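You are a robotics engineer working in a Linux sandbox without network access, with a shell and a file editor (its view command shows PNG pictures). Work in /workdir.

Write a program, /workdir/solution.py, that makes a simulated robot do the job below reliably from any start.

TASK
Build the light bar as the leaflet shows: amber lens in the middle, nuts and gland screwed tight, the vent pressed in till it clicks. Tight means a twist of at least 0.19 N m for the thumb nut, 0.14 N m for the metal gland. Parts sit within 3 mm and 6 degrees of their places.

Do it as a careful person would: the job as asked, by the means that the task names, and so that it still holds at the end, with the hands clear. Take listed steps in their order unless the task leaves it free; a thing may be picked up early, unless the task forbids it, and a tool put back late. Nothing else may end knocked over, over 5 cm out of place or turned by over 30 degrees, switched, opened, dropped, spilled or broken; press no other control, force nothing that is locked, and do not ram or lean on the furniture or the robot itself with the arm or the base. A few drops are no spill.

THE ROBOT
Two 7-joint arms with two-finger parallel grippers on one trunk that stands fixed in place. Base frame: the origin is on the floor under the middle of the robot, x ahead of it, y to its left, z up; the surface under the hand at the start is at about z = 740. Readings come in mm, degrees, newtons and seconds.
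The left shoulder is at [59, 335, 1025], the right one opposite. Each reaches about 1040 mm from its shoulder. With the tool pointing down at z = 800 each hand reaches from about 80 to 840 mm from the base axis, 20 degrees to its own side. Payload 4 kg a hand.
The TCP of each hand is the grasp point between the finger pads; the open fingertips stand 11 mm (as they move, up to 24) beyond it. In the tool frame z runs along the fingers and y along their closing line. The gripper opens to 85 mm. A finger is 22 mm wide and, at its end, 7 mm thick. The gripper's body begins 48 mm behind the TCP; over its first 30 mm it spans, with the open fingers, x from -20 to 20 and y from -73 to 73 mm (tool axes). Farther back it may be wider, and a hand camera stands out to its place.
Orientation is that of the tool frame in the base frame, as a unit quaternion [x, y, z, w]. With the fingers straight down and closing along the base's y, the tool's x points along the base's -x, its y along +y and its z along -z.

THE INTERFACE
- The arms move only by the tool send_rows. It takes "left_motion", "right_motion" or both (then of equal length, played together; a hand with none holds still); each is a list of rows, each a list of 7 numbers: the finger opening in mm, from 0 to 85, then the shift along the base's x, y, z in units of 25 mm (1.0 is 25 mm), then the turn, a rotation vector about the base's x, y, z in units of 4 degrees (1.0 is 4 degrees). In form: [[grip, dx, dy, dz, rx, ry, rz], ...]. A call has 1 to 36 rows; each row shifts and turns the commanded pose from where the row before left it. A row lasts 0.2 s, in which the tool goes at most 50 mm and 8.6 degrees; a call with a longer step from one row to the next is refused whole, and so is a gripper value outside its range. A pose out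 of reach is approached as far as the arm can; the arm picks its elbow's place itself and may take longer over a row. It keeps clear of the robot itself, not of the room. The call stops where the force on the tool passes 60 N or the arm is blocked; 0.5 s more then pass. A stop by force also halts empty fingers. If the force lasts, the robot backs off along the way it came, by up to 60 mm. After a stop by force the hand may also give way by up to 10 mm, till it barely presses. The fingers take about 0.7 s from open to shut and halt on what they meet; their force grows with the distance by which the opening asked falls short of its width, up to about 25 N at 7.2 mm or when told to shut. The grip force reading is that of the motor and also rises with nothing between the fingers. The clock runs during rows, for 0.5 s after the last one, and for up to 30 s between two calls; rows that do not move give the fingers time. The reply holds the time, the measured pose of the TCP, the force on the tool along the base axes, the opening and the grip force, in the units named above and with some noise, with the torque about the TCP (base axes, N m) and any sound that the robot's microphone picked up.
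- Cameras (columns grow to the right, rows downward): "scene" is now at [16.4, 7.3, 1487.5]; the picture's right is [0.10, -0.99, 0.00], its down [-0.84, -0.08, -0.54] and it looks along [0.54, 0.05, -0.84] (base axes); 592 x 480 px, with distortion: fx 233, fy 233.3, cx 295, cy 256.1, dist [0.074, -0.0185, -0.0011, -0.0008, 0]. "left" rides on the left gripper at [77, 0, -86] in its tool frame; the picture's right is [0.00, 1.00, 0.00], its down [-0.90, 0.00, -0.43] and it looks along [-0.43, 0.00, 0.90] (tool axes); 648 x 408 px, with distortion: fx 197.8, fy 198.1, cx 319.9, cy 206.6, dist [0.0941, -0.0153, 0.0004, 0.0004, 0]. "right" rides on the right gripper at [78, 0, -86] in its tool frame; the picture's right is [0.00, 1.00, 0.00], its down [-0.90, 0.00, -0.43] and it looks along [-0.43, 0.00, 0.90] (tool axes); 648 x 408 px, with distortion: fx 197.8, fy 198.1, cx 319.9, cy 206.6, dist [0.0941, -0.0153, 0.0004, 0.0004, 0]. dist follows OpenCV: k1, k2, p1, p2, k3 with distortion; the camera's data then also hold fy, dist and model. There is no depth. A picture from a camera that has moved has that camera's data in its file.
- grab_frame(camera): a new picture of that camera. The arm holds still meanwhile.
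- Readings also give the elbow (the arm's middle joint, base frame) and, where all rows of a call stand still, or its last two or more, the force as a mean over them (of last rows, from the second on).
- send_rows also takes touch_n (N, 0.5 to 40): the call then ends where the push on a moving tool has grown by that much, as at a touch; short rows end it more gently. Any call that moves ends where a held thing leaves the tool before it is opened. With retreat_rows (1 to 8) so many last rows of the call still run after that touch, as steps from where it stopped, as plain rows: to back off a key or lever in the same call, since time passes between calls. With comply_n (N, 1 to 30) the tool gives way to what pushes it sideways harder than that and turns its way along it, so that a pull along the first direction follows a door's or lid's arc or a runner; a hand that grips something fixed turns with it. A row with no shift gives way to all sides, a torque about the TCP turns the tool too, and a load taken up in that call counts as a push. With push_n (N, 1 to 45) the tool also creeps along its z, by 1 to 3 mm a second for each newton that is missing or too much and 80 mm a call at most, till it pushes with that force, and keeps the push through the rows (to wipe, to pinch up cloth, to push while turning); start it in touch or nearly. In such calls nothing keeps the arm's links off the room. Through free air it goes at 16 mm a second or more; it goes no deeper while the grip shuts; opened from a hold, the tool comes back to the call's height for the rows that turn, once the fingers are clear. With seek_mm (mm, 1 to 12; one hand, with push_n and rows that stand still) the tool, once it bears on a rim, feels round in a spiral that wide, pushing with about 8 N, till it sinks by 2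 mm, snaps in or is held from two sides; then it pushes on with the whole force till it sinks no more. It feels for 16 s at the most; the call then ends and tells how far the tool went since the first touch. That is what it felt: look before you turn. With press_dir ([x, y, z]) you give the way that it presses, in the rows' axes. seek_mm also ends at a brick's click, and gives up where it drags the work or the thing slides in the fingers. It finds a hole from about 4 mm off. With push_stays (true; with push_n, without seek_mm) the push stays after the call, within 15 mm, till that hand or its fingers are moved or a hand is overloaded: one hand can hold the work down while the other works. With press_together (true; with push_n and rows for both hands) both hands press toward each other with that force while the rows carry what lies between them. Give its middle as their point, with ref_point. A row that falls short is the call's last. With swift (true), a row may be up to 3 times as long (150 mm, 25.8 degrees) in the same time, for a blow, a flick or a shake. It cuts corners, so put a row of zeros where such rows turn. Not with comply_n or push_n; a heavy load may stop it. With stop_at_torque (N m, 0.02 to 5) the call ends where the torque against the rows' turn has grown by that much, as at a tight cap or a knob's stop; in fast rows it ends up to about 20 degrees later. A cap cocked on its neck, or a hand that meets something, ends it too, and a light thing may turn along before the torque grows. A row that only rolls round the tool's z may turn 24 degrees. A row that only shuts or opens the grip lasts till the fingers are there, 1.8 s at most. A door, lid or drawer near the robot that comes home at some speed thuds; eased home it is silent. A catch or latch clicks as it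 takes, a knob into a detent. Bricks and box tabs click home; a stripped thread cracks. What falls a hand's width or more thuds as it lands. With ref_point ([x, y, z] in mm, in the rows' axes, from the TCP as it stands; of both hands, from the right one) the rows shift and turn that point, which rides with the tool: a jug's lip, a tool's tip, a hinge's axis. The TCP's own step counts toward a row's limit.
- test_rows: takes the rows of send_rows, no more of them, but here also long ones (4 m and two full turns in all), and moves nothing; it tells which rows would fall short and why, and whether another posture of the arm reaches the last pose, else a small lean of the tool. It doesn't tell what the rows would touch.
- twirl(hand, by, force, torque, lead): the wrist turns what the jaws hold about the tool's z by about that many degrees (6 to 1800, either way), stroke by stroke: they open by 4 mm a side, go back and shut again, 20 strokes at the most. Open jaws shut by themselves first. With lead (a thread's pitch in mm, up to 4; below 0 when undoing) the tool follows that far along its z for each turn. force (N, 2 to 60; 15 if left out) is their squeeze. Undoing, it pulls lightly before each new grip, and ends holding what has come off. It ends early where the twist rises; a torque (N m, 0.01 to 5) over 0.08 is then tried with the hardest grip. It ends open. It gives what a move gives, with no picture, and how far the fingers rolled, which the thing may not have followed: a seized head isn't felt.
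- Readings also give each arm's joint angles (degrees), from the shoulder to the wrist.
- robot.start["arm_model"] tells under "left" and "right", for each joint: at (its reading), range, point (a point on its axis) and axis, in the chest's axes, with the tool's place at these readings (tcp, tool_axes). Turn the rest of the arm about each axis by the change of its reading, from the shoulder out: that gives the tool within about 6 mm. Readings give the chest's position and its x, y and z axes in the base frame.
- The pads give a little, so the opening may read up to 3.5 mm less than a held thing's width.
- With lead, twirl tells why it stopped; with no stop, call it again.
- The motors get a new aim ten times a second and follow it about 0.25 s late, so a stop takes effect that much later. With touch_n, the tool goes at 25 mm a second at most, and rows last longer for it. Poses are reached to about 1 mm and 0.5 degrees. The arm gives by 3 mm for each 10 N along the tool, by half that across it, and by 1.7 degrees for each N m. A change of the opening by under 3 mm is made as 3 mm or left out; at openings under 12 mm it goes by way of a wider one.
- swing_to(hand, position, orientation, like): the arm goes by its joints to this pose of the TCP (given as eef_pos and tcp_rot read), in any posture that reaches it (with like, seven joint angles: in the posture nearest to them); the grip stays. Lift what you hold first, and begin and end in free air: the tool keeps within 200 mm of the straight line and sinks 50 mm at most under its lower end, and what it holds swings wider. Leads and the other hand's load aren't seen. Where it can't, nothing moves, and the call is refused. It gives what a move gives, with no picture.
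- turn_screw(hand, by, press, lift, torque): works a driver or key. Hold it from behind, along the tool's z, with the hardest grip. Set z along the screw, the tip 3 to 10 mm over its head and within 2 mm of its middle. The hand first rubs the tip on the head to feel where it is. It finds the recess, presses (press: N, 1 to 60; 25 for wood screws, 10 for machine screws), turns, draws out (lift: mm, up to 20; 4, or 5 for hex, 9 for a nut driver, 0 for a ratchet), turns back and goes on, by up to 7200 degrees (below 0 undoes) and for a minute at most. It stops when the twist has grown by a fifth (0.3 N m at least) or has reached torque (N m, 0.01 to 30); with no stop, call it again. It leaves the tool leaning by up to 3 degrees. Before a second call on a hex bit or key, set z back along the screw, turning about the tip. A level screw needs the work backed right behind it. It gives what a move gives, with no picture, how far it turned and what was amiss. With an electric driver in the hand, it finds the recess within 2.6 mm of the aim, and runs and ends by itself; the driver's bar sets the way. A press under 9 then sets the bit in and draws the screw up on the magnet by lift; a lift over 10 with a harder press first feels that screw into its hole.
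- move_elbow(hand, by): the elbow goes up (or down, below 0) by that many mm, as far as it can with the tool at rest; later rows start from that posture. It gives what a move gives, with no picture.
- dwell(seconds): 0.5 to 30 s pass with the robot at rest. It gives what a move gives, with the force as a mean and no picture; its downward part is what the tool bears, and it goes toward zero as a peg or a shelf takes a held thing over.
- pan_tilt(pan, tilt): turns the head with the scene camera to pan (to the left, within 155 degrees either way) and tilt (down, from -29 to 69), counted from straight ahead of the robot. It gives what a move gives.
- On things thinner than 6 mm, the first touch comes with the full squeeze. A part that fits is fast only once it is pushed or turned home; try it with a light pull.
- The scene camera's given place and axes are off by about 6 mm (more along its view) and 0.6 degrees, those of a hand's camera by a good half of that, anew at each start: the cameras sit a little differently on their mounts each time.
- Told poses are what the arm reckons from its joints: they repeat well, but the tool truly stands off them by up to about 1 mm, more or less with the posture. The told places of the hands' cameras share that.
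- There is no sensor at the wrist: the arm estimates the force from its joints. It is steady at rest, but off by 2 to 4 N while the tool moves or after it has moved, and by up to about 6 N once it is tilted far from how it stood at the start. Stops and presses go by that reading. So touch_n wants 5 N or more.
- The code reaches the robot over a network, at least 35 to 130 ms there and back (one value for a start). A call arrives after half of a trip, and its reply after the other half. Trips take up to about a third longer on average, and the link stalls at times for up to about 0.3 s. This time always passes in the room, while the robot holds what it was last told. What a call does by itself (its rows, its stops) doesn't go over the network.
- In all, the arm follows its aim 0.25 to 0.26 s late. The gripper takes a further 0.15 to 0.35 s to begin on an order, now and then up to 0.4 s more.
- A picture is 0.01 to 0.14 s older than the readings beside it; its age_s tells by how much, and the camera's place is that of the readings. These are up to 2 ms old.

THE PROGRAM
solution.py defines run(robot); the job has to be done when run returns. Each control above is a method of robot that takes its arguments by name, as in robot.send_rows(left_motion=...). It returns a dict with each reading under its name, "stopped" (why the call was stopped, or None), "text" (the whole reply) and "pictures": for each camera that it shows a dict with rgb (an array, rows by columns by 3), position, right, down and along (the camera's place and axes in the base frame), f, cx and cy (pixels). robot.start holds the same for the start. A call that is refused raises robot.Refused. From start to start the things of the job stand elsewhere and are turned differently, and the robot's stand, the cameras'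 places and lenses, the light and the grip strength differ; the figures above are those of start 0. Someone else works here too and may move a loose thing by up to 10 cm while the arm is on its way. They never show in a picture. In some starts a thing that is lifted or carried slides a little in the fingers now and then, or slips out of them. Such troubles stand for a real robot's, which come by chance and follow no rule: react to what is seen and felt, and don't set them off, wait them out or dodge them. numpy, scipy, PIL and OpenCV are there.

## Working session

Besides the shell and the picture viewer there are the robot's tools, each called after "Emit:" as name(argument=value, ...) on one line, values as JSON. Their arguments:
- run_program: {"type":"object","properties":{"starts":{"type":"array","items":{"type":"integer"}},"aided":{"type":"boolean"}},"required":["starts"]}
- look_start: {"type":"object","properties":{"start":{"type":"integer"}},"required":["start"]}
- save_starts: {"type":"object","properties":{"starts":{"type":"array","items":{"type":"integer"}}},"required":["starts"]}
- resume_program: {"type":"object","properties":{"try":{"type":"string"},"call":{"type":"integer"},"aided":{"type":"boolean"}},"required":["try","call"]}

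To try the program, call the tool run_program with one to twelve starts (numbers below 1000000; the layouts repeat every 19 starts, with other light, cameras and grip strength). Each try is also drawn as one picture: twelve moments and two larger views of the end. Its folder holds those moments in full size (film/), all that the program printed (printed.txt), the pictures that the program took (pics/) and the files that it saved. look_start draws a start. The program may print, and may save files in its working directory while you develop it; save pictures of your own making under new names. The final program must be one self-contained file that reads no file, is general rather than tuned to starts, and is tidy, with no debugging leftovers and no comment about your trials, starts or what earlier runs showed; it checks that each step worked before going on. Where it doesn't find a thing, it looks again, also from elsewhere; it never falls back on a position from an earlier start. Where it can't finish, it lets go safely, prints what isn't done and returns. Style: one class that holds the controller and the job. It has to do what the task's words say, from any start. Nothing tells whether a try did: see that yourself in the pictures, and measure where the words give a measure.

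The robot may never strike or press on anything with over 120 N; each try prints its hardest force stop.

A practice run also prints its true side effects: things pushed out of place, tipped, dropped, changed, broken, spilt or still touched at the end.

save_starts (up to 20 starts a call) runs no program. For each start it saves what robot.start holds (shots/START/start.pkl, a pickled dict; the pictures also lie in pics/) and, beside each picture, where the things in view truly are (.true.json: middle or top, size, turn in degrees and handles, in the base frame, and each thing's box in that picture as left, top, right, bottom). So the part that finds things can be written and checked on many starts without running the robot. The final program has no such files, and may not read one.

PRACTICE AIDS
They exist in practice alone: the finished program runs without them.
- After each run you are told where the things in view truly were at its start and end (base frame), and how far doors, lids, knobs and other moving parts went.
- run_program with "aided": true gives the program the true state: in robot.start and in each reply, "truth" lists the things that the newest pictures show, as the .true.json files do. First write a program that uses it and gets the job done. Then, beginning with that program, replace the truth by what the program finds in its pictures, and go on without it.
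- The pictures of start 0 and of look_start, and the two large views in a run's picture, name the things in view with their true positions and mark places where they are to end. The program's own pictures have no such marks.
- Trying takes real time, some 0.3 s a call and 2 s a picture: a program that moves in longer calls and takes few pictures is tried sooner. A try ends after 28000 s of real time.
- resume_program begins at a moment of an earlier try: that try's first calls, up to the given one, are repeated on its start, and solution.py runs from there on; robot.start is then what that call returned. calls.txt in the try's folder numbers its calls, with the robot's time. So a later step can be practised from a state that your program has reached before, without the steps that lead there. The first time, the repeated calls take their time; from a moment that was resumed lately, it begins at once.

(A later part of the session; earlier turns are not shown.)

```bash
cd /workdir && nproc && cat build.sh && cat dev/c_job.py
```

```text
2
#!/bin/bash
cd /workdir
if [ "$1" = final ]; then cat dev/a_geo.py dev/b_see.py dev/c_job.py | grep -v '#dbg' > solution.py
else cat dev/a_geo.py dev/b_see.py dev/c_job.py dev/z_dbg.py > solution.py; fi
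python3 -c "import ast;ast.parse(open('solution.py').read())" && wc -l solution.py


PLATE, RACK, TRAVEL, COVER = 23.5, 12., 130., -31.2
# How high above a thing's foot the fingertips take it, how wide it is there if not as wide as all over, and its top.
TIPS = dict(driver=7., module=1.5, cup=15., flood=7., amber=7., gasket=-1., hood=22., nut=8., vent=11., gland=13., lying=2.)
WAISTS = dict(hood=56., gland=26., lying=26.)
TOPS = dict(base=24., gasket=16., hood=42.)
# A thread's pitch, the twist that it is tightened with, the stroke that there is room for, and how many strokes run free.
THREADS = dict(nut=Item(pitch=1., twist=.28, stroke=70., free=23), gland=Item(pitch=1.5, twist=.22, stroke=120., free=7))
# Where the camera hangs to look over the table: x, y and the tool's yaw.
OUTLOOKS = [(430, 130, 0), (430, 400, 0), (690, 330, 0), (690, -330, 0), (430, -400, 0), (430, -130, 0),
            (640, -30, 0), (560, -450, -50), (390, -220, 70), (390, 220, -70), (560, 480, 50), (760, 420, 30),
            (760, -420, -30)]
GROUND = np.stack(np.meshgrid(np.arange(200, 1100, 2.), np.arange(-800, 800, 2.), 0., indexing='ij'), -1)[:, :, 0]
NUDGES = [(0, 0), (1.3, 0), (-1.3, 0), (0, 1.3), (0, -1.3), (2.6, 0), (-2.6, 0), (1.5, 1.5), (-1.5, -1.5), (1.5, -1.5), (-1.5, 1.5)]


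def seat(kind, x, y=0., z=0., rim=0., yaw=0.):
    """A place on the base: z above its plate, rim how much higher the part first meets it, yaw that of the tool."""
    return Item(kind=kind, at=np.array([x, y, PLATE + z]), rim=rim, yaw=yaw, hand=None, spun=False)


def leaflet():
    lamps = (-57.1, -9.9, 37.3)
    return ([seat('driver', -104.3, rim=9)] + [seat('module', x, rim=9) for x in lamps]
            + [seat('cup', x, z=2, rim=7.5) for x in lamps]
            + [seat(kind, x, z=22, rim=5) for kind, x in zip(('flood', 'amber', 'flood'), lamps)]
            + [seat('gasket', COVER, rim=14.6), seat('hood', COVER, z=4, rim=10.6)]
            + [seat('nut', COVER + x, y, 14.2, yaw=20 * np.sign(x * y)) for x, y in np.array(STUDS)[[0, 3, 1, 2]]]
            + [seat('gland', *GLAND_HOLE, z=-1, rim=1), seat('vent', *VENT_HOLE, z=-6.5, rim=6.5, yaw=90)])


def cells(grid, points):
    """What a map of the table holds at these points."""
    index = np.clip((points[..., :2] - GROUND[0, 0, :2]) / 2 + .5, 0, np.array(grid.shape) - 1).astype(int)
    return grid[index[..., 0], index[..., 1]]


def disc(size):
    return cv2.getStructuringElement(cv2.MORPH_ELLIPSE, (size, size))


def hull(opening):
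    """Points on the underside of the hand, in the tool's frame."""
    half, tip = opening / 2, tip_reach(opening)
    return np.array([(x, side * (half + y), tip) for x in (-12, -6, 0, 6, 12) for y in (0, 4.5, 9) for side in (1, -1)]
                    + [(x, side * (half + y), tip - 40) for x in (-14, 14) for y in (20, 33) for side in (1, -1)]
                    + [(x, y, -62) for x in (50, 104) for y in (-25, 25)]
                    + [(x, y, z) for x, y in ((-45, 0), (-30, 35), (-30, -35)) for z in (-85, -130, -190)])


def strain(hand, pos, rot):
    """How awkward a pose is for an arm; infinite where it is out of reach."""
    arm = pos + rot @ WRIST_AT - hand.shoulder
    length, twist = np.linalg.norm(arm), abs(wrap(heading(rot) - bearing(arm)))
    return max(0, length - 680, 340 - length) / 10 + twist / 60 if 295 < length < 722 and twist < 145 else np.inf


def clash(hand, maps, pos, rot, opening):
    """How badly a hand would run into what stands on the table."""
    points = pos + hull(opening) @ rot.T
    close, near = (cells(heights, points) - (points[:, 2] - hand.table - 3) for heights in maps)
    return 8. * np.sum(close > 3) + .5 * np.sum(near > 3)


def holding(thing, yaw, lean=0., tilt=0.):
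    """A grasp: the tool's pose, and where the thing then sits in the tool's frame."""
    length, width, _ = KINDS[thing.kind].size
    width = length if KINDS[thing.kind].period and abs(wrap(yaw - thing.yaw, 180)) > 45 else WAISTS.get(thing.kind, width)
    sag, level, rot = 11 * np.sin(np.radians(lean)), tool(yaw, lean), tool(yaw, lean, tilt)
    tips = UP * (TIPS[thing.kind] + abs(sag)) + rz(yaw)[:, 0] * sag
    pose, foot = rz(thing.yaw if KINDS[thing.kind].period else yaw), np.zeros(3)
    if thing.kind == 'lying':
        tips = tips + pose[:, 0] * (8 if lean < 0 else 0)
        if lean < 0:
            pose, foot = pose @ spin([0, 90, 0]), UP * 12 - pose[:, 0] * 16
    load = Item(kind='gland' if foot.any() else thing.kind, width=width, drop=0., rot=level.T @ pose,
                at=level.T @ (foot - tips) + UP * tip_reach(width))
    return Item(pos=thing.pos + tips - rot[:, 2] * tip_reach(width), rot=rot, load=load, opening=min(85, width + 14))


def setting(load, foot, yaw):
    """The tool's pose that stands a held thing on a spot."""
    rot = rz(yaw) @ load.rot.T
    return foot + UP * load.drop - rot @ load.at, rot


class Setback(Exception):
    """A step that didn't work and may be tried again."""


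class LightBar:
    def __init__(self, robot):
        self.robot = robot
        self.hands = [Item(name=name, shoulder=at, mount=np.zeros(6), table=740., load=None, parked=False)
                      for name, at in SHOULDERS.items()]
        self.snapped = False
        self.read(robot.start)
        for hand in self.hands:
            self.resync(hand)
            picture = robot.start['pictures'][hand.name]
            hand.lever = camera_axes(picture) @ (picture['position'] - hand.pos)
            hand.opening = 85.
        self.ground = np.zeros(GROUND.shape[:2], np.int8)
        self.outlooks = itertools.cycle(OUTLOOKS)
        self.leads, self.long, self.todo = [], {}, leaflet()
        self.cover = None

    # Moving

    def read(self, reply):
        self.reply, self.clock = reply, reply.get('clock', getattr(self, 'clock', 0))  #dbg
        self.snapped |= 'snap' in reply.get('text', '')
        for line in reply.get('text', '').split('\n'):  #dbg
            if line.startswith('heard'): print('   ', line)  #dbg
        for hand in self.hands:
            if hand.name + '_eef_pos' in reply:
                hand.pos = np.array(reply[hand.name + '_eef_pos'], float)
                hand.rot = Rotation.from_quat(reply[hand.name + '_tcp_rot']).as_matrix()
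                hand.width, hand.force = reply[hand.name + '_grip_width'], reply[hand.name + '_force'][2]
                hand.roll = -np.sign(hand.shoulder[1]) * reply[hand.name + '_joint angles'][6]
        return reply

    def resync(self, hand):
        """Takes the pose that was reached as the commanded one; its yaw counts on past half a turn."""
        ahead = bearing(hand.pos + hand.rot @ WRIST_AT - hand.shoulder) + hand.roll
        hand.aim = (hand.pos, hand.rot, ahead + wrap(heading(hand.rot) - ahead))

    def rows(self, hand, poses, step, turn, trim=0.):
        """Rows through the poses that keep the wrist from winding up; trim makes up for part of the last error."""
        pos, rot, yaw = hand.aim
        pos, rot, rows = pos + trim * (hand.pos - pos), spin(trim * angles(hand.rot @ rot.T)) @ rot, []
        for goal, goal_rot in poses:
            ahead = bearing(goal + goal_rot @ WRIST_AT - hand.shoulder)
            swing = wrap(heading(goal_rot) - yaw)
            if abs(yaw + swing - ahead) > 170:
                swing = ahead + wrap(heading(goal_rot) - ahead) - yaw
            rest = angles(rz(-swing) @ goal_rot @ rot.T)
            count = int(max(np.linalg.norm(goal - pos) / step, (abs(swing) + np.linalg.norm(rest)) / turn)) + 1
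            stages = [rz(swing * k) @ spin(rest * k) for k in np.linspace(0, 1, count + 1)]
            rows += [[float(hand.opening), *((goal - pos) / count / 25).tolist(), *(angles(b @ a.T) / 4).tolist()]
                     for a, b in zip(stages, stages[1:])]
            pos, rot, yaw = goal, goal_rot, yaw + swing
        return rows, (pos, rot, yaw)

    def can_go(self, hand, *poses):
        rows, _ = self.rows(hand, poses, 400, 60)
        try:
            text = self.robot.test_rows(**{hand.name + '_motion': rows})['text']
        except self.robot.Refused as why:
            print('   refused', why)  #dbg
            return False
        if 'fall short' in text: print('   no:', hand.name, poses[-1][0].round(), round(heading(poses[-1][1])), text[-150:])  #dbg
        return 'fall short' not in text

    def send(self, hand, rows, **guards):
        for first in range(0, len(rows), 36):
            stopped = self.read(self.robot.send_rows(**{hand.name + '_motion': rows[first:first + 36]}, **guards))['stopped']
            if stopped:
                self.resync(hand)
                raise Setback(f'the {hand.name} hand was stopped: {stopped}')

    def go(self, hand, *poses, step=40., trim=0., hold=0, **guards):
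        if hand.parked:
            for other in self.hands:
                self.park(other)
            hand.parked = False
        rows, hand.aim = self.rows(hand, poses, step, 8., trim)
        self.send(hand, rows + [[float(hand.opening), 0, 0, 0, 0, 0, 0]] * hold, **guards)
        if np.linalg.norm(hand.pos - hand.aim[0]) > 12:
            print('   short', hand.pos, hand.aim[0])  #dbg
            self.resync(hand)
            raise Setback(f'the {hand.name} hand fell short')

    def grip(self, hand, opening):
        hand.opening = opening
        self.send(hand, [[float(opening), 0, 0, 0, 0, 0, 0]])

    def above(self, hand, pos, rot, height):
        """The pose raised to a height, and drawn toward the shoulder where the arm needs that."""
        pos = pos * FLAT + UP * max(height, pos[2])
        arm = pos + rot @ WRIST_AT - hand.shoulder
        spare = np.sqrt(724 ** 2 - arm[2] ** 2) / np.linalg.norm(arm[:2])
        return pos - arm * FLAT * max(0, 1 - spare), rot

    def route(self, hand, pos, rot, start=None):
        """Up, across at a safe height, and down."""
        here, here_rot = start or hand.aim[:2]
        height = max(hand.table + TRAVEL, min(here[2], pos[2]))
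        rise = [(here + UP * 25, here_rot)] if here[2] < height - 40 else []
        return rise + [self.above(hand, here, here_rot, height), self.above(hand, pos, rot, height), (pos, rot)]

    def park(self, hand):
        if not hand.parked:
            self.go(hand, *self.route(hand, np.array([380., np.sign(hand.shoulder[1]) * 540, 1000.]), tool(0)))
            hand.parked = True

    def sink(self, hand, pos, rot, rim):
        """Lowers the tool toward a pose in small steps till it bears; returns how far above the pose that is."""
        self.go(hand, (pos + UP * (rim + 5), rot), step=5, trim=1, hold=2, touch_n=10)
        free = hand.force
        for height in np.arange(rim + 3.5, -9, -1.5):
            self.go(hand, (pos + UP * height, rot), trim=.6 * (height > rim and hand.force - free < 2.5), hold=2)
            if hand.force - free > 5:
                return hand.pos[2] - pos[2]
        return -np.inf

    # Seeing

    def look(self, hand):
        """A picture of a hand's camera, placed by the TCP's reading so that seeing and moving share one frame."""
        picture = self.read(self.robot.grab_frame(camera=hand.name))['pictures'][hand.name]
        axes = camera_axes(picture)
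        view = remount(Item(rgb=picture['rgb'].astype(np.float32), pos=hand.pos + axes.T @ hand.lever, rot=axes,
                            tool_pos=hand.pos, tool_rot=hand.rot,
                            **{key: picture[key] for key in ('f', 'fy', 'cx', 'cy', 'dist')}), hand.mount)
        view.hidden = view.fingers = finger_mask(view, hand)
        if hand.load:
            length, width, top = KINDS[hand.load.kind].size
            box = np.array(list(itertools.product((-length / 2 - 4, length / 2 + 4), (-width / 2 - 4, width / 2 + 4),
                                                  (0, TOPS.get(hand.load.kind, top + 12)))))
            view.hidden = view.fingers | blot(view, hand.pos + (hand.load.at + box @ hand.load.rot.T) @ hand.rot.T)
        self.keep(hand, view, picture['rgb'])  #dbg
        balance(view, hand.table)
        return view

    def peer(self, hand, spot, height, yaw=None, leans=(15, 25, 35, 45, 0)):
        """A picture from straight above a spot, or None if that is out of reach; it also renews the map of the table."""
        if yaw is None:
            yaw = bearing(spot - hand.shoulder)
        for turn, lean in itertools.product((0, 60, -60, 110, -110), [None] if hand.load else leans):
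            rot = rz(yaw + turn - heading(hand.load.rot.T)) @ hand.load.rot.T if hand.load else tool(yaw + turn, lean)
            pos = spot * FLAT + UP * (hand.table + height) - rot @ CAMERA_AT
            if strain(hand, pos, rot) < np.inf and self.can_go(hand, *self.route(hand, pos, rot)):
                break
        else:
            return None
        path = self.route(hand, pos, rot)
        if not hand.load:
            if hand.opening < 85 and hand.pos[2] < hand.table + 100:
                self.go(hand, *path[:-2])
                path = path[-2:]
            hand.opening = 85.
        self.go(hand, *path, hold=2)
        view = self.look(hand)
        image, valid = sample(view, GROUND + UP * (hand.table + 4))
        valid &= np.linalg.norm((GROUND - view.pos)[..., :2], axis=2) < 1.1 * height
        table = ndimage.median_filter(classes(image, 2.)['table'], 3)
        self.ground[valid] = np.where(table, 1, -1)[valid]
        return view

    def heights(self, thing=None):
        """Maps of how high things stand on the table, a close one and one with a margin, without the given thing."""
        taken = cv2.morphologyEx(np.uint8(self.ground < 1), cv2.MORPH_CLOSE, disc(5))
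        wide = cv2.dilate(cv2.morphologyEx(taken, cv2.MORPH_OPEN, disc(27)), disc(11)) & taken
        base = self.long['base']
        heights = np.where((wide > 0) & (GROUND[..., 0] > base.pos[0] + 130), 300, 28 * taken).astype(np.float32)
        for name, other in self.long.items():
            depth = beyond(other, GROUND)
            heights[depth < 40] = np.minimum(heights[depth < 40], TOPS[name])
            heights[depth < 0] = TOPS[name]
        heights[beyond(Item(kind='hood', pos=base.pos + base.rot[:, 0] * COVER, yaw=base.yaw), GROUND) < 0] = 66
        if thing:
            heights[beyond(thing, GROUND) < dict(driver=13, gasket=25, hood=25).get(thing.kind, 6)] = 0
        return heights, cv2.dilate(heights, disc(7))

    def nearest_hand(self, spot):
        return min(self.hands, key=lambda hand: gap(spot, hand.shoulder))

    def sight(self, hand, view, kind, middle, half):
        """The loose things of a kind that a picture shows."""
        finds = scan(view, kind, middle * FLAT + UP * (hand.table + RACK * (kind == 'gasket')), half)
        return [find for find in finds if all(beyond(thing, find.pos) > 0 for name, thing in self.long.items()
< truncated lines 281-357 >
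...   def errors(x):
            return np.concatenate([misfit(edge, x[6:9], rz(x[9]), remount(edge.view, x)) + x[10]
                                   for each in fits for edge in each.found] + [x[:6] / [10, 10, 10, 1, 1, 1]])

        good = len(fits) > 3 and min(each.share for each in fits) > .7
        if good:
            answer = least_squares(errors, np.r_[np.zeros(6), fits[0].pos, fits[0].yaw, 0], loss='cauchy', f_scale=.5)
            print('   calibrate', hand.name, answer.x.round(2), np.percentile(abs(answer.fun), [50, 90]).round(2))  #dbg
            good = np.percentile(abs(answer.fun), 90) < 1
        if not good:
            self.long.pop('gasket', None)
            raise Setback(f'the views of the {hand.name} camera do not agree')
        hand.mount, hand.table = answer.x[:6], answer.x[8] - RACK
        self.long['gasket'] = Item(kind='gasket', pos=answer.x[6:9], yaw=answer.x[9])
        self.remember(answer.x[6:9], 'gasket')

    # Planning

    def seating(self, hand, load, step):
        """The easier of the two yaws that a held part can be seated at, with the strain of it."""
        base = self.long['base']
        return min((strain(hand, *setting(load, base.pos + base.rot @ step.at, yaw)), yaw)
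                   for yaw in base.yaw + step.yaw + np.array([0, 180]))

    def grasps(self, thing, step, first=None):
        """The ways to take a thing, best first; ready marks those that need no new grip for what comes next."""
        maps, spec, options = self.heights(thing), KINDS[thing.kind], []
        yaws = thing.yaw + np.arange(0, 360, 15 if not spec.period else 90 if thing.kind in ('driver', 'module') else 180)
        leans = dict(gasket=[0], lying=[-30, 0, 15, 30]).get(thing.kind, [0, 15, 30, 45])
        tilts = [0, 6, -6, 12, -12] if thing.kind == 'hood' else [0]
        for hand, yaw, lean, tilt in itertools.product(self.hands, yaws, leans, tilts):
            grasp = holding(thing, yaw, lean, tilt)
            cost = strain(hand, grasp.pos, grasp.rot)
            if cost == np.inf or lean < 0 and yaw != thing.yaw:
                continue
            square = not spec.period or abs(wrap(yaw - thing.yaw, 180)) < 45
            upright = not tilt and lean <= (0 if step.kind in ('nut', 'gland', 'vent') else 15)
            after = self.seating(hand, grasp.load, step)[0] if square and upright else np.inf
            if thing.kind == 'lying':
                after = 0 if lean < 0 else np.inf
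            grasp.hand, grasp.ready = hand, after < np.inf
            grasp.cost = (cost + min(after, 16) + clash(hand, maps, grasp.pos, grasp.rot, grasp.opening)
                          + abs(lean) * (.3 if grasp.ready else .1) + abs(tilt) + (hand is not first))
            options.append(grasp)
        return sorted(options, key=lambda grasp: grasp.cost)

    def spare_spot(self, hand, step):
        """A free spot and a yaw to put a held thing down at, from where it can be taken for what comes next."""
        load, maps, options = hand.load, self.heights(), []
        room = 2 * ndimage.distance_transform_edt(maps[0] == 0)
        length, width, _ = KINDS[load.kind].size
        spine = np.linspace(width - length, length - width, 7)[:, None] / 2
        for spot in GROUND[::12, ::12][room[::12, ::12] > width / 2 + 25] + UP * hand.table:
            for yaw in np.arange(0, 360, 30.):
                pos, rot = setting(load, spot, yaw)
                cost = strain(hand, pos, rot)
                space = cells(room, spot + spine * rz(yaw)[:, 0]).min() - width / 2
                if cost < np.inf and space > 25:
                    cost += gap(spot, hand.pos) / 150 + max(0, 60 - space) / 8
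                    cost += min(max(0, gap(spot, other.shoulder) - 640, 360 - gap(spot, other.shoulder)) / 5
                                + 50 * (gap(self.long['base'].pos + self.long['base'].rot @ step.at, other.shoulder) > 710)
                                for other in self.hands)
                    options.append((cost, spot, yaw))
        for _, spot, yaw in sorted(options, key=lambda option: option[0]):
            if clash(hand, maps, *setting(load, spot, yaw), load.width + 14) < 1:
                ways = self.grasps(Item(kind=load.kind, pos=spot, yaw=yaw), step, hand)
                if ways and ways[0].ready and self.can_go(hand, *self.route(hand, *setting(load, spot, yaw))):
                    return spot, yaw
        raise Setback(f'no room to put the {load.kind} down')

    # Handling

    def take(self, thing, grasp):
        hand, pos, rot, load = grasp.hand, grasp.pos, grasp.rot, grasp.load
        hand.opening = grasp.opening
        self.go(hand, *self.route(hand, pos - rot[:, 2] * 35, rot), hold=2)
        now = measure(self.look(hand), thing)
        print('   hover', (now.pos - thing.pos).round(1), round(now.yaw - thing.yaw, 1), round(now.share, 2))  #dbg
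        if gap(now.pos, thing.pos) > 6 or now.share < KINDS[thing.kind].share / 2:
            self.remember(thing.pos)
            raise Setback(f'the {thing.kind} has moved')
        if thing.kind == 'gasket':
            self.go(hand, (pos + UP * 12, rot), trim=1, hold=2)
            self.go(hand, (pos + UP * 9, rot), trim=.7, hold=2)
            self.go(hand, (pos, rot), trim=.5, step=1.5, hold=1, touch_n=7)
        else:
            self.go(hand, (pos - rot[:, 2] * 3, rot), trim=1, hold=1, touch_n=9)
            self.go(hand, (pos, rot), trim=.7, hold=1)
        self.grip(hand, load.width - (14 if thing.kind in WAISTS else 10))
        load.at = load.at + rot.T @ (pos - hand.pos) * (1, 0, 1)
        print('   took', thing.kind, 'err', (rot.T @ (hand.pos - pos)).round(1), 'width', hand.width)  #dbg
        hand.load = load
        self.check_load(hand)
        load.view = self.look(hand)
        self.leads = [lead for lead in self.leads if gap(lead.pos, thing.pos) > 25]
        self.long.pop(thing.kind, None)
        self.go(hand, (pos + UP * 25, rot), step=12, hold=1)
        self.check_load(hand)

    def check_load(self, hand):
        if not -6 < hand.width - hand.load.width < 3:
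            raise Setback(f'the {hand.load.kind} is not between the fingers')

    def release(self, hand):
        width, hand.load = hand.width, None
        self.grip(hand, min(85, width + 9))
        pos, rot, _ = hand.aim
        self.go(hand, (pos - rot[:, 2] * 30 + UP * 5, rot), step=12)

    def set_aside(self, hand, step):
        """Puts the held thing down on free table; returns where."""
        spot, yaw = self.spare_spot(hand, step)
        self.peer(hand, spot, 235, heading(setting(hand.load, spot, yaw)[1]))
        spot, yaw = self.spare_spot(hand, step)
        pos, rot = setting(hand.load, spot, yaw)
        print('   aside', spot.round(), yaw, round(heading(rot)))  #dbg
        self.go(hand, *self.route(hand, pos + UP * 25, rot), hold=1)
        self.check_load(hand)
        with contextlib.suppress(Setback):
            self.sink(hand, pos, rot, 8)
        print('   set down at', (hand.pos - pos).round(1))  #dbg
        thing = Item(kind=hand.load.kind, pos=spot, yaw=yaw)
        self.release(hand)
        return thing

    def fetch(self, step):
        """Gets a part into a hand in the grip that it is seated with; returns that hand."""
        thing = self.lead(step.kind)
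        hand = self.nearest_hand(thing.pos)
        for _ in range(8):
            thing = self.inspect(hand, thing)
            grasp = next((each for each in self.grasps(thing, step, hand)[:25]
                          if self.can_go(each.hand, *self.route(each.hand, each.pos, each.rot))), None)
            if not grasp:
                raise Setback(f'the {step.kind} is out of reach')
            print('   grasp', grasp.hand.name, round(heading(grasp.rot)), 'z', grasp.rot[:, 2].round(2), grasp.ready, round(grasp.cost, 1))  #dbg
            if grasp.hand is hand:
                self.take(thing, grasp)
                if grasp.ready and thing.kind != 'lying':
                    return hand
                thing = self.set_aside(hand, step)
                hand = self.grasps(thing, step, hand)[0].hand
            else:
                hand = grasp.hand
        raise Setback(f'the {step.kind} could not be taken')

    def place(self, hand, step):
        """Seats the held part; where it rides on its pins or studs, it is lifted and tried a little to the side."""
        load = hand.load
        foot, empty = self.locate(hand, step)
        load.drop, yaw = slippage(empty, load), self.seating(hand, load, step)[1]
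        self.go(hand, *self.route(hand, *setting(load, foot + UP * (step.rim + 14), yaw)), hold=2)
        print('   drop', load.drop, end='')  #dbg
        load.drop = slippage(self.look(hand), load)
        print(' drop', load.drop)  #dbg
        self.check_load(hand)
        pos, rot = setting(load, foot, yaw)
        for nudge in NUDGES:
            height = self.sink(hand, pos + rot[:, :2] @ nudge * FLAT, rot, step.rim)
            print('   seat', nudge, round(height, 1), 'err', (hand.pos - pos).round(1), angles(hand.rot @ rot.T).round(1), round(hand.force, 1))  #dbg
            if -3.5 < height < (np.inf if step.kind in THREADS else min(3.5, step.rim / 2)):
                self.release(hand)
                self.cover = step.kind if step.kind in TOPS else self.cover
                _, view = self.locate(hand, step)
                self.report(view, step, change(empty, view, step.kind, foot, rz(yaw)))  #dbg
                if change(empty, view, step.kind, foot, rz(yaw)) < .25:
                    raise Setback(f'the {step.kind} has not stayed in its place')
                return
            self.go(hand, (pos + UP * (max(height, step.rim) + 9), rot))
            if height > step.rim + 3:
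                break
        raise Setback(f'the {step.kind} does not go into its place')

    def straddle(self, hand, step):
        """Lowers the open fingers round a part that stands on its thread; returns that pose."""
        base = self.long['base']
        grasp = holding(Item(kind=step.kind, pos=base.pos + base.rot @ step.at, yaw=0.), 0)
        pos, rot = grasp.pos, tool(self.seating(hand, grasp.load, step)[1] + THREADS[step.kind].stroke / 2)
        hand.opening = grasp.load.width + 11
        self.go(hand, *self.route(hand, pos + UP * 25, rot), hold=1)
        self.go(hand, (pos + UP * 3, rot), trim=1, hold=1, touch_n=9)
        self.go(hand, (pos, rot), trim=.7, hold=1)
        return pos, rot

    def screw(self, hand, step):
        """Runs a nut or the gland down its thread, then tightens it till the twist is reached twice in a row."""
        thread, width, stops = THREADS[step.kind], WAISTS.get(step.kind, KINDS[step.kind].size[1]), 0
        if not step.spun:
            self.straddle(hand, step)
            step.spun, count = True, int(np.ceil(thread.stroke / 20))
            self.send(hand, thread.free * [[opening, 0, 0, 0, 0, 0, way * turn / 4]
                                           for opening, way in ((width - 11, -1), (width + 9, 1))
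                                           for turn in [0] + count * [thread.stroke / count]])
            self.locate(hand, step)
        pos, rot = self.straddle(hand, step)
        for _ in range(thread.free + 10):
            reply = self.read(self.robot.twirl(hand=hand.name, by=thread.stroke, force=30, torque=thread.twist, lead=thread.pitch))
            self.resync(hand)
            hand.opening = hand.width
            print('   twirl', round(self.clock), (hand.pos - pos).round(1), hand.width, [l for l in reply['text'].split('\n') if l.startswith(('fingers', 'strokes', 'stopped'))])  #dbg
            if hand.width < width:
                step.hand, step.spun = None, False
                raise Setback(f'the {step.kind} is not on its thread')
            stops = stops + 1 if 'torque asked' in (reply['stopped'] or '') else 0
            if stops == 2:
                return
            self.go(hand, (pos, rot), hold=1)
        raise Setback(f'the {step.kind} does not get tight')

    def press(self, hand, step):
        """Presses the vent home with the shut fingers till it clicks."""
        base = self.long['base']
        grasp = holding(Item(kind=step.kind, pos=base.pos + base.rot @ step.at, yaw=0.), 0)
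        pos = grasp.pos + UP * (KINDS['vent'].size[2] - TIPS['vent'])
        rot = tool(self.seating(hand, grasp.load, step)[1])
        hand.opening = 0.
        self.go(hand, *self.route(hand, pos + UP * 25, rot), hold=1)
        self.go(hand, (pos + UP * 9, rot), trim=1, hold=2)
        free = hand.force
        for height in np.arange(7.5, -25, -1.5):
            if self.snapped or hand.force - free > 50:
                break
            self.go(hand, (pos + UP * height, rot), hold=2)
            print('   press', height, (hand.pos - pos).round(1), round(hand.force - free, 1))  #dbg
        self.go(hand, (pos + UP * 30, rot))
        if not self.snapped:
            raise Setback('the vent has not clicked')

    # The job

    def find_base(self):
        for _ in range(6):
            self.survey()
        lead = self.lead('base')
        self.inspect(self.nearest_hand(lead.pos), lead)

    def build(self, step):
        if step.hand:
            self.locate(step.hand, step)
        else:
            hand = self.fetch(step)
            self.snapped = False
            self.place(hand, step)
            step.hand = hand
        if step.kind in THREADS:
            self.screw(step.hand, step)
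        elif step.kind == 'vent':
            self.press(step.hand, step)

    def recover(self):
        """Leaves the hands empty and clear after a setback."""
        for hand in self.hands:
            if hand.load and hand.width > hand.load.width - 6:
                self.remember(self.set_aside(hand, self.todo[0]).pos)
            elif hand.load:
                self.remember(hand.pos)
                self.release(hand)

    def attempt(self, action, *args):
        for count in range(8):
            try:
                if count:
                    self.recover()
                action(*args)
                return True
            except (Setback, self.robot.Refused) as why:
                print('Setback:', why)
        return False

    def run(self):
        going = (all(self.attempt(action, hand) for action in (self.park, self.calibrate) for hand in self.hands)
                 and self.attempt(self.find_base))
        while going and self.todo:
            print('STEP', self.todo[0].kind, self.todo[0].at[:2], round(self.clock))  #dbg
            going = self.attempt(self.build, self.todo[0])
            if going:
                self.todo.pop(0)
        self.final()  #dbg
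        self.attempt(self.recover)
        for hand in self.hands:
            self.attempt(self.park, hand)
        print('Not done: ' + ', '.join(step.kind for step in self.todo) if self.todo else 'The light bar is built.')


def run(robot):
    LightBar(robot).run()
```

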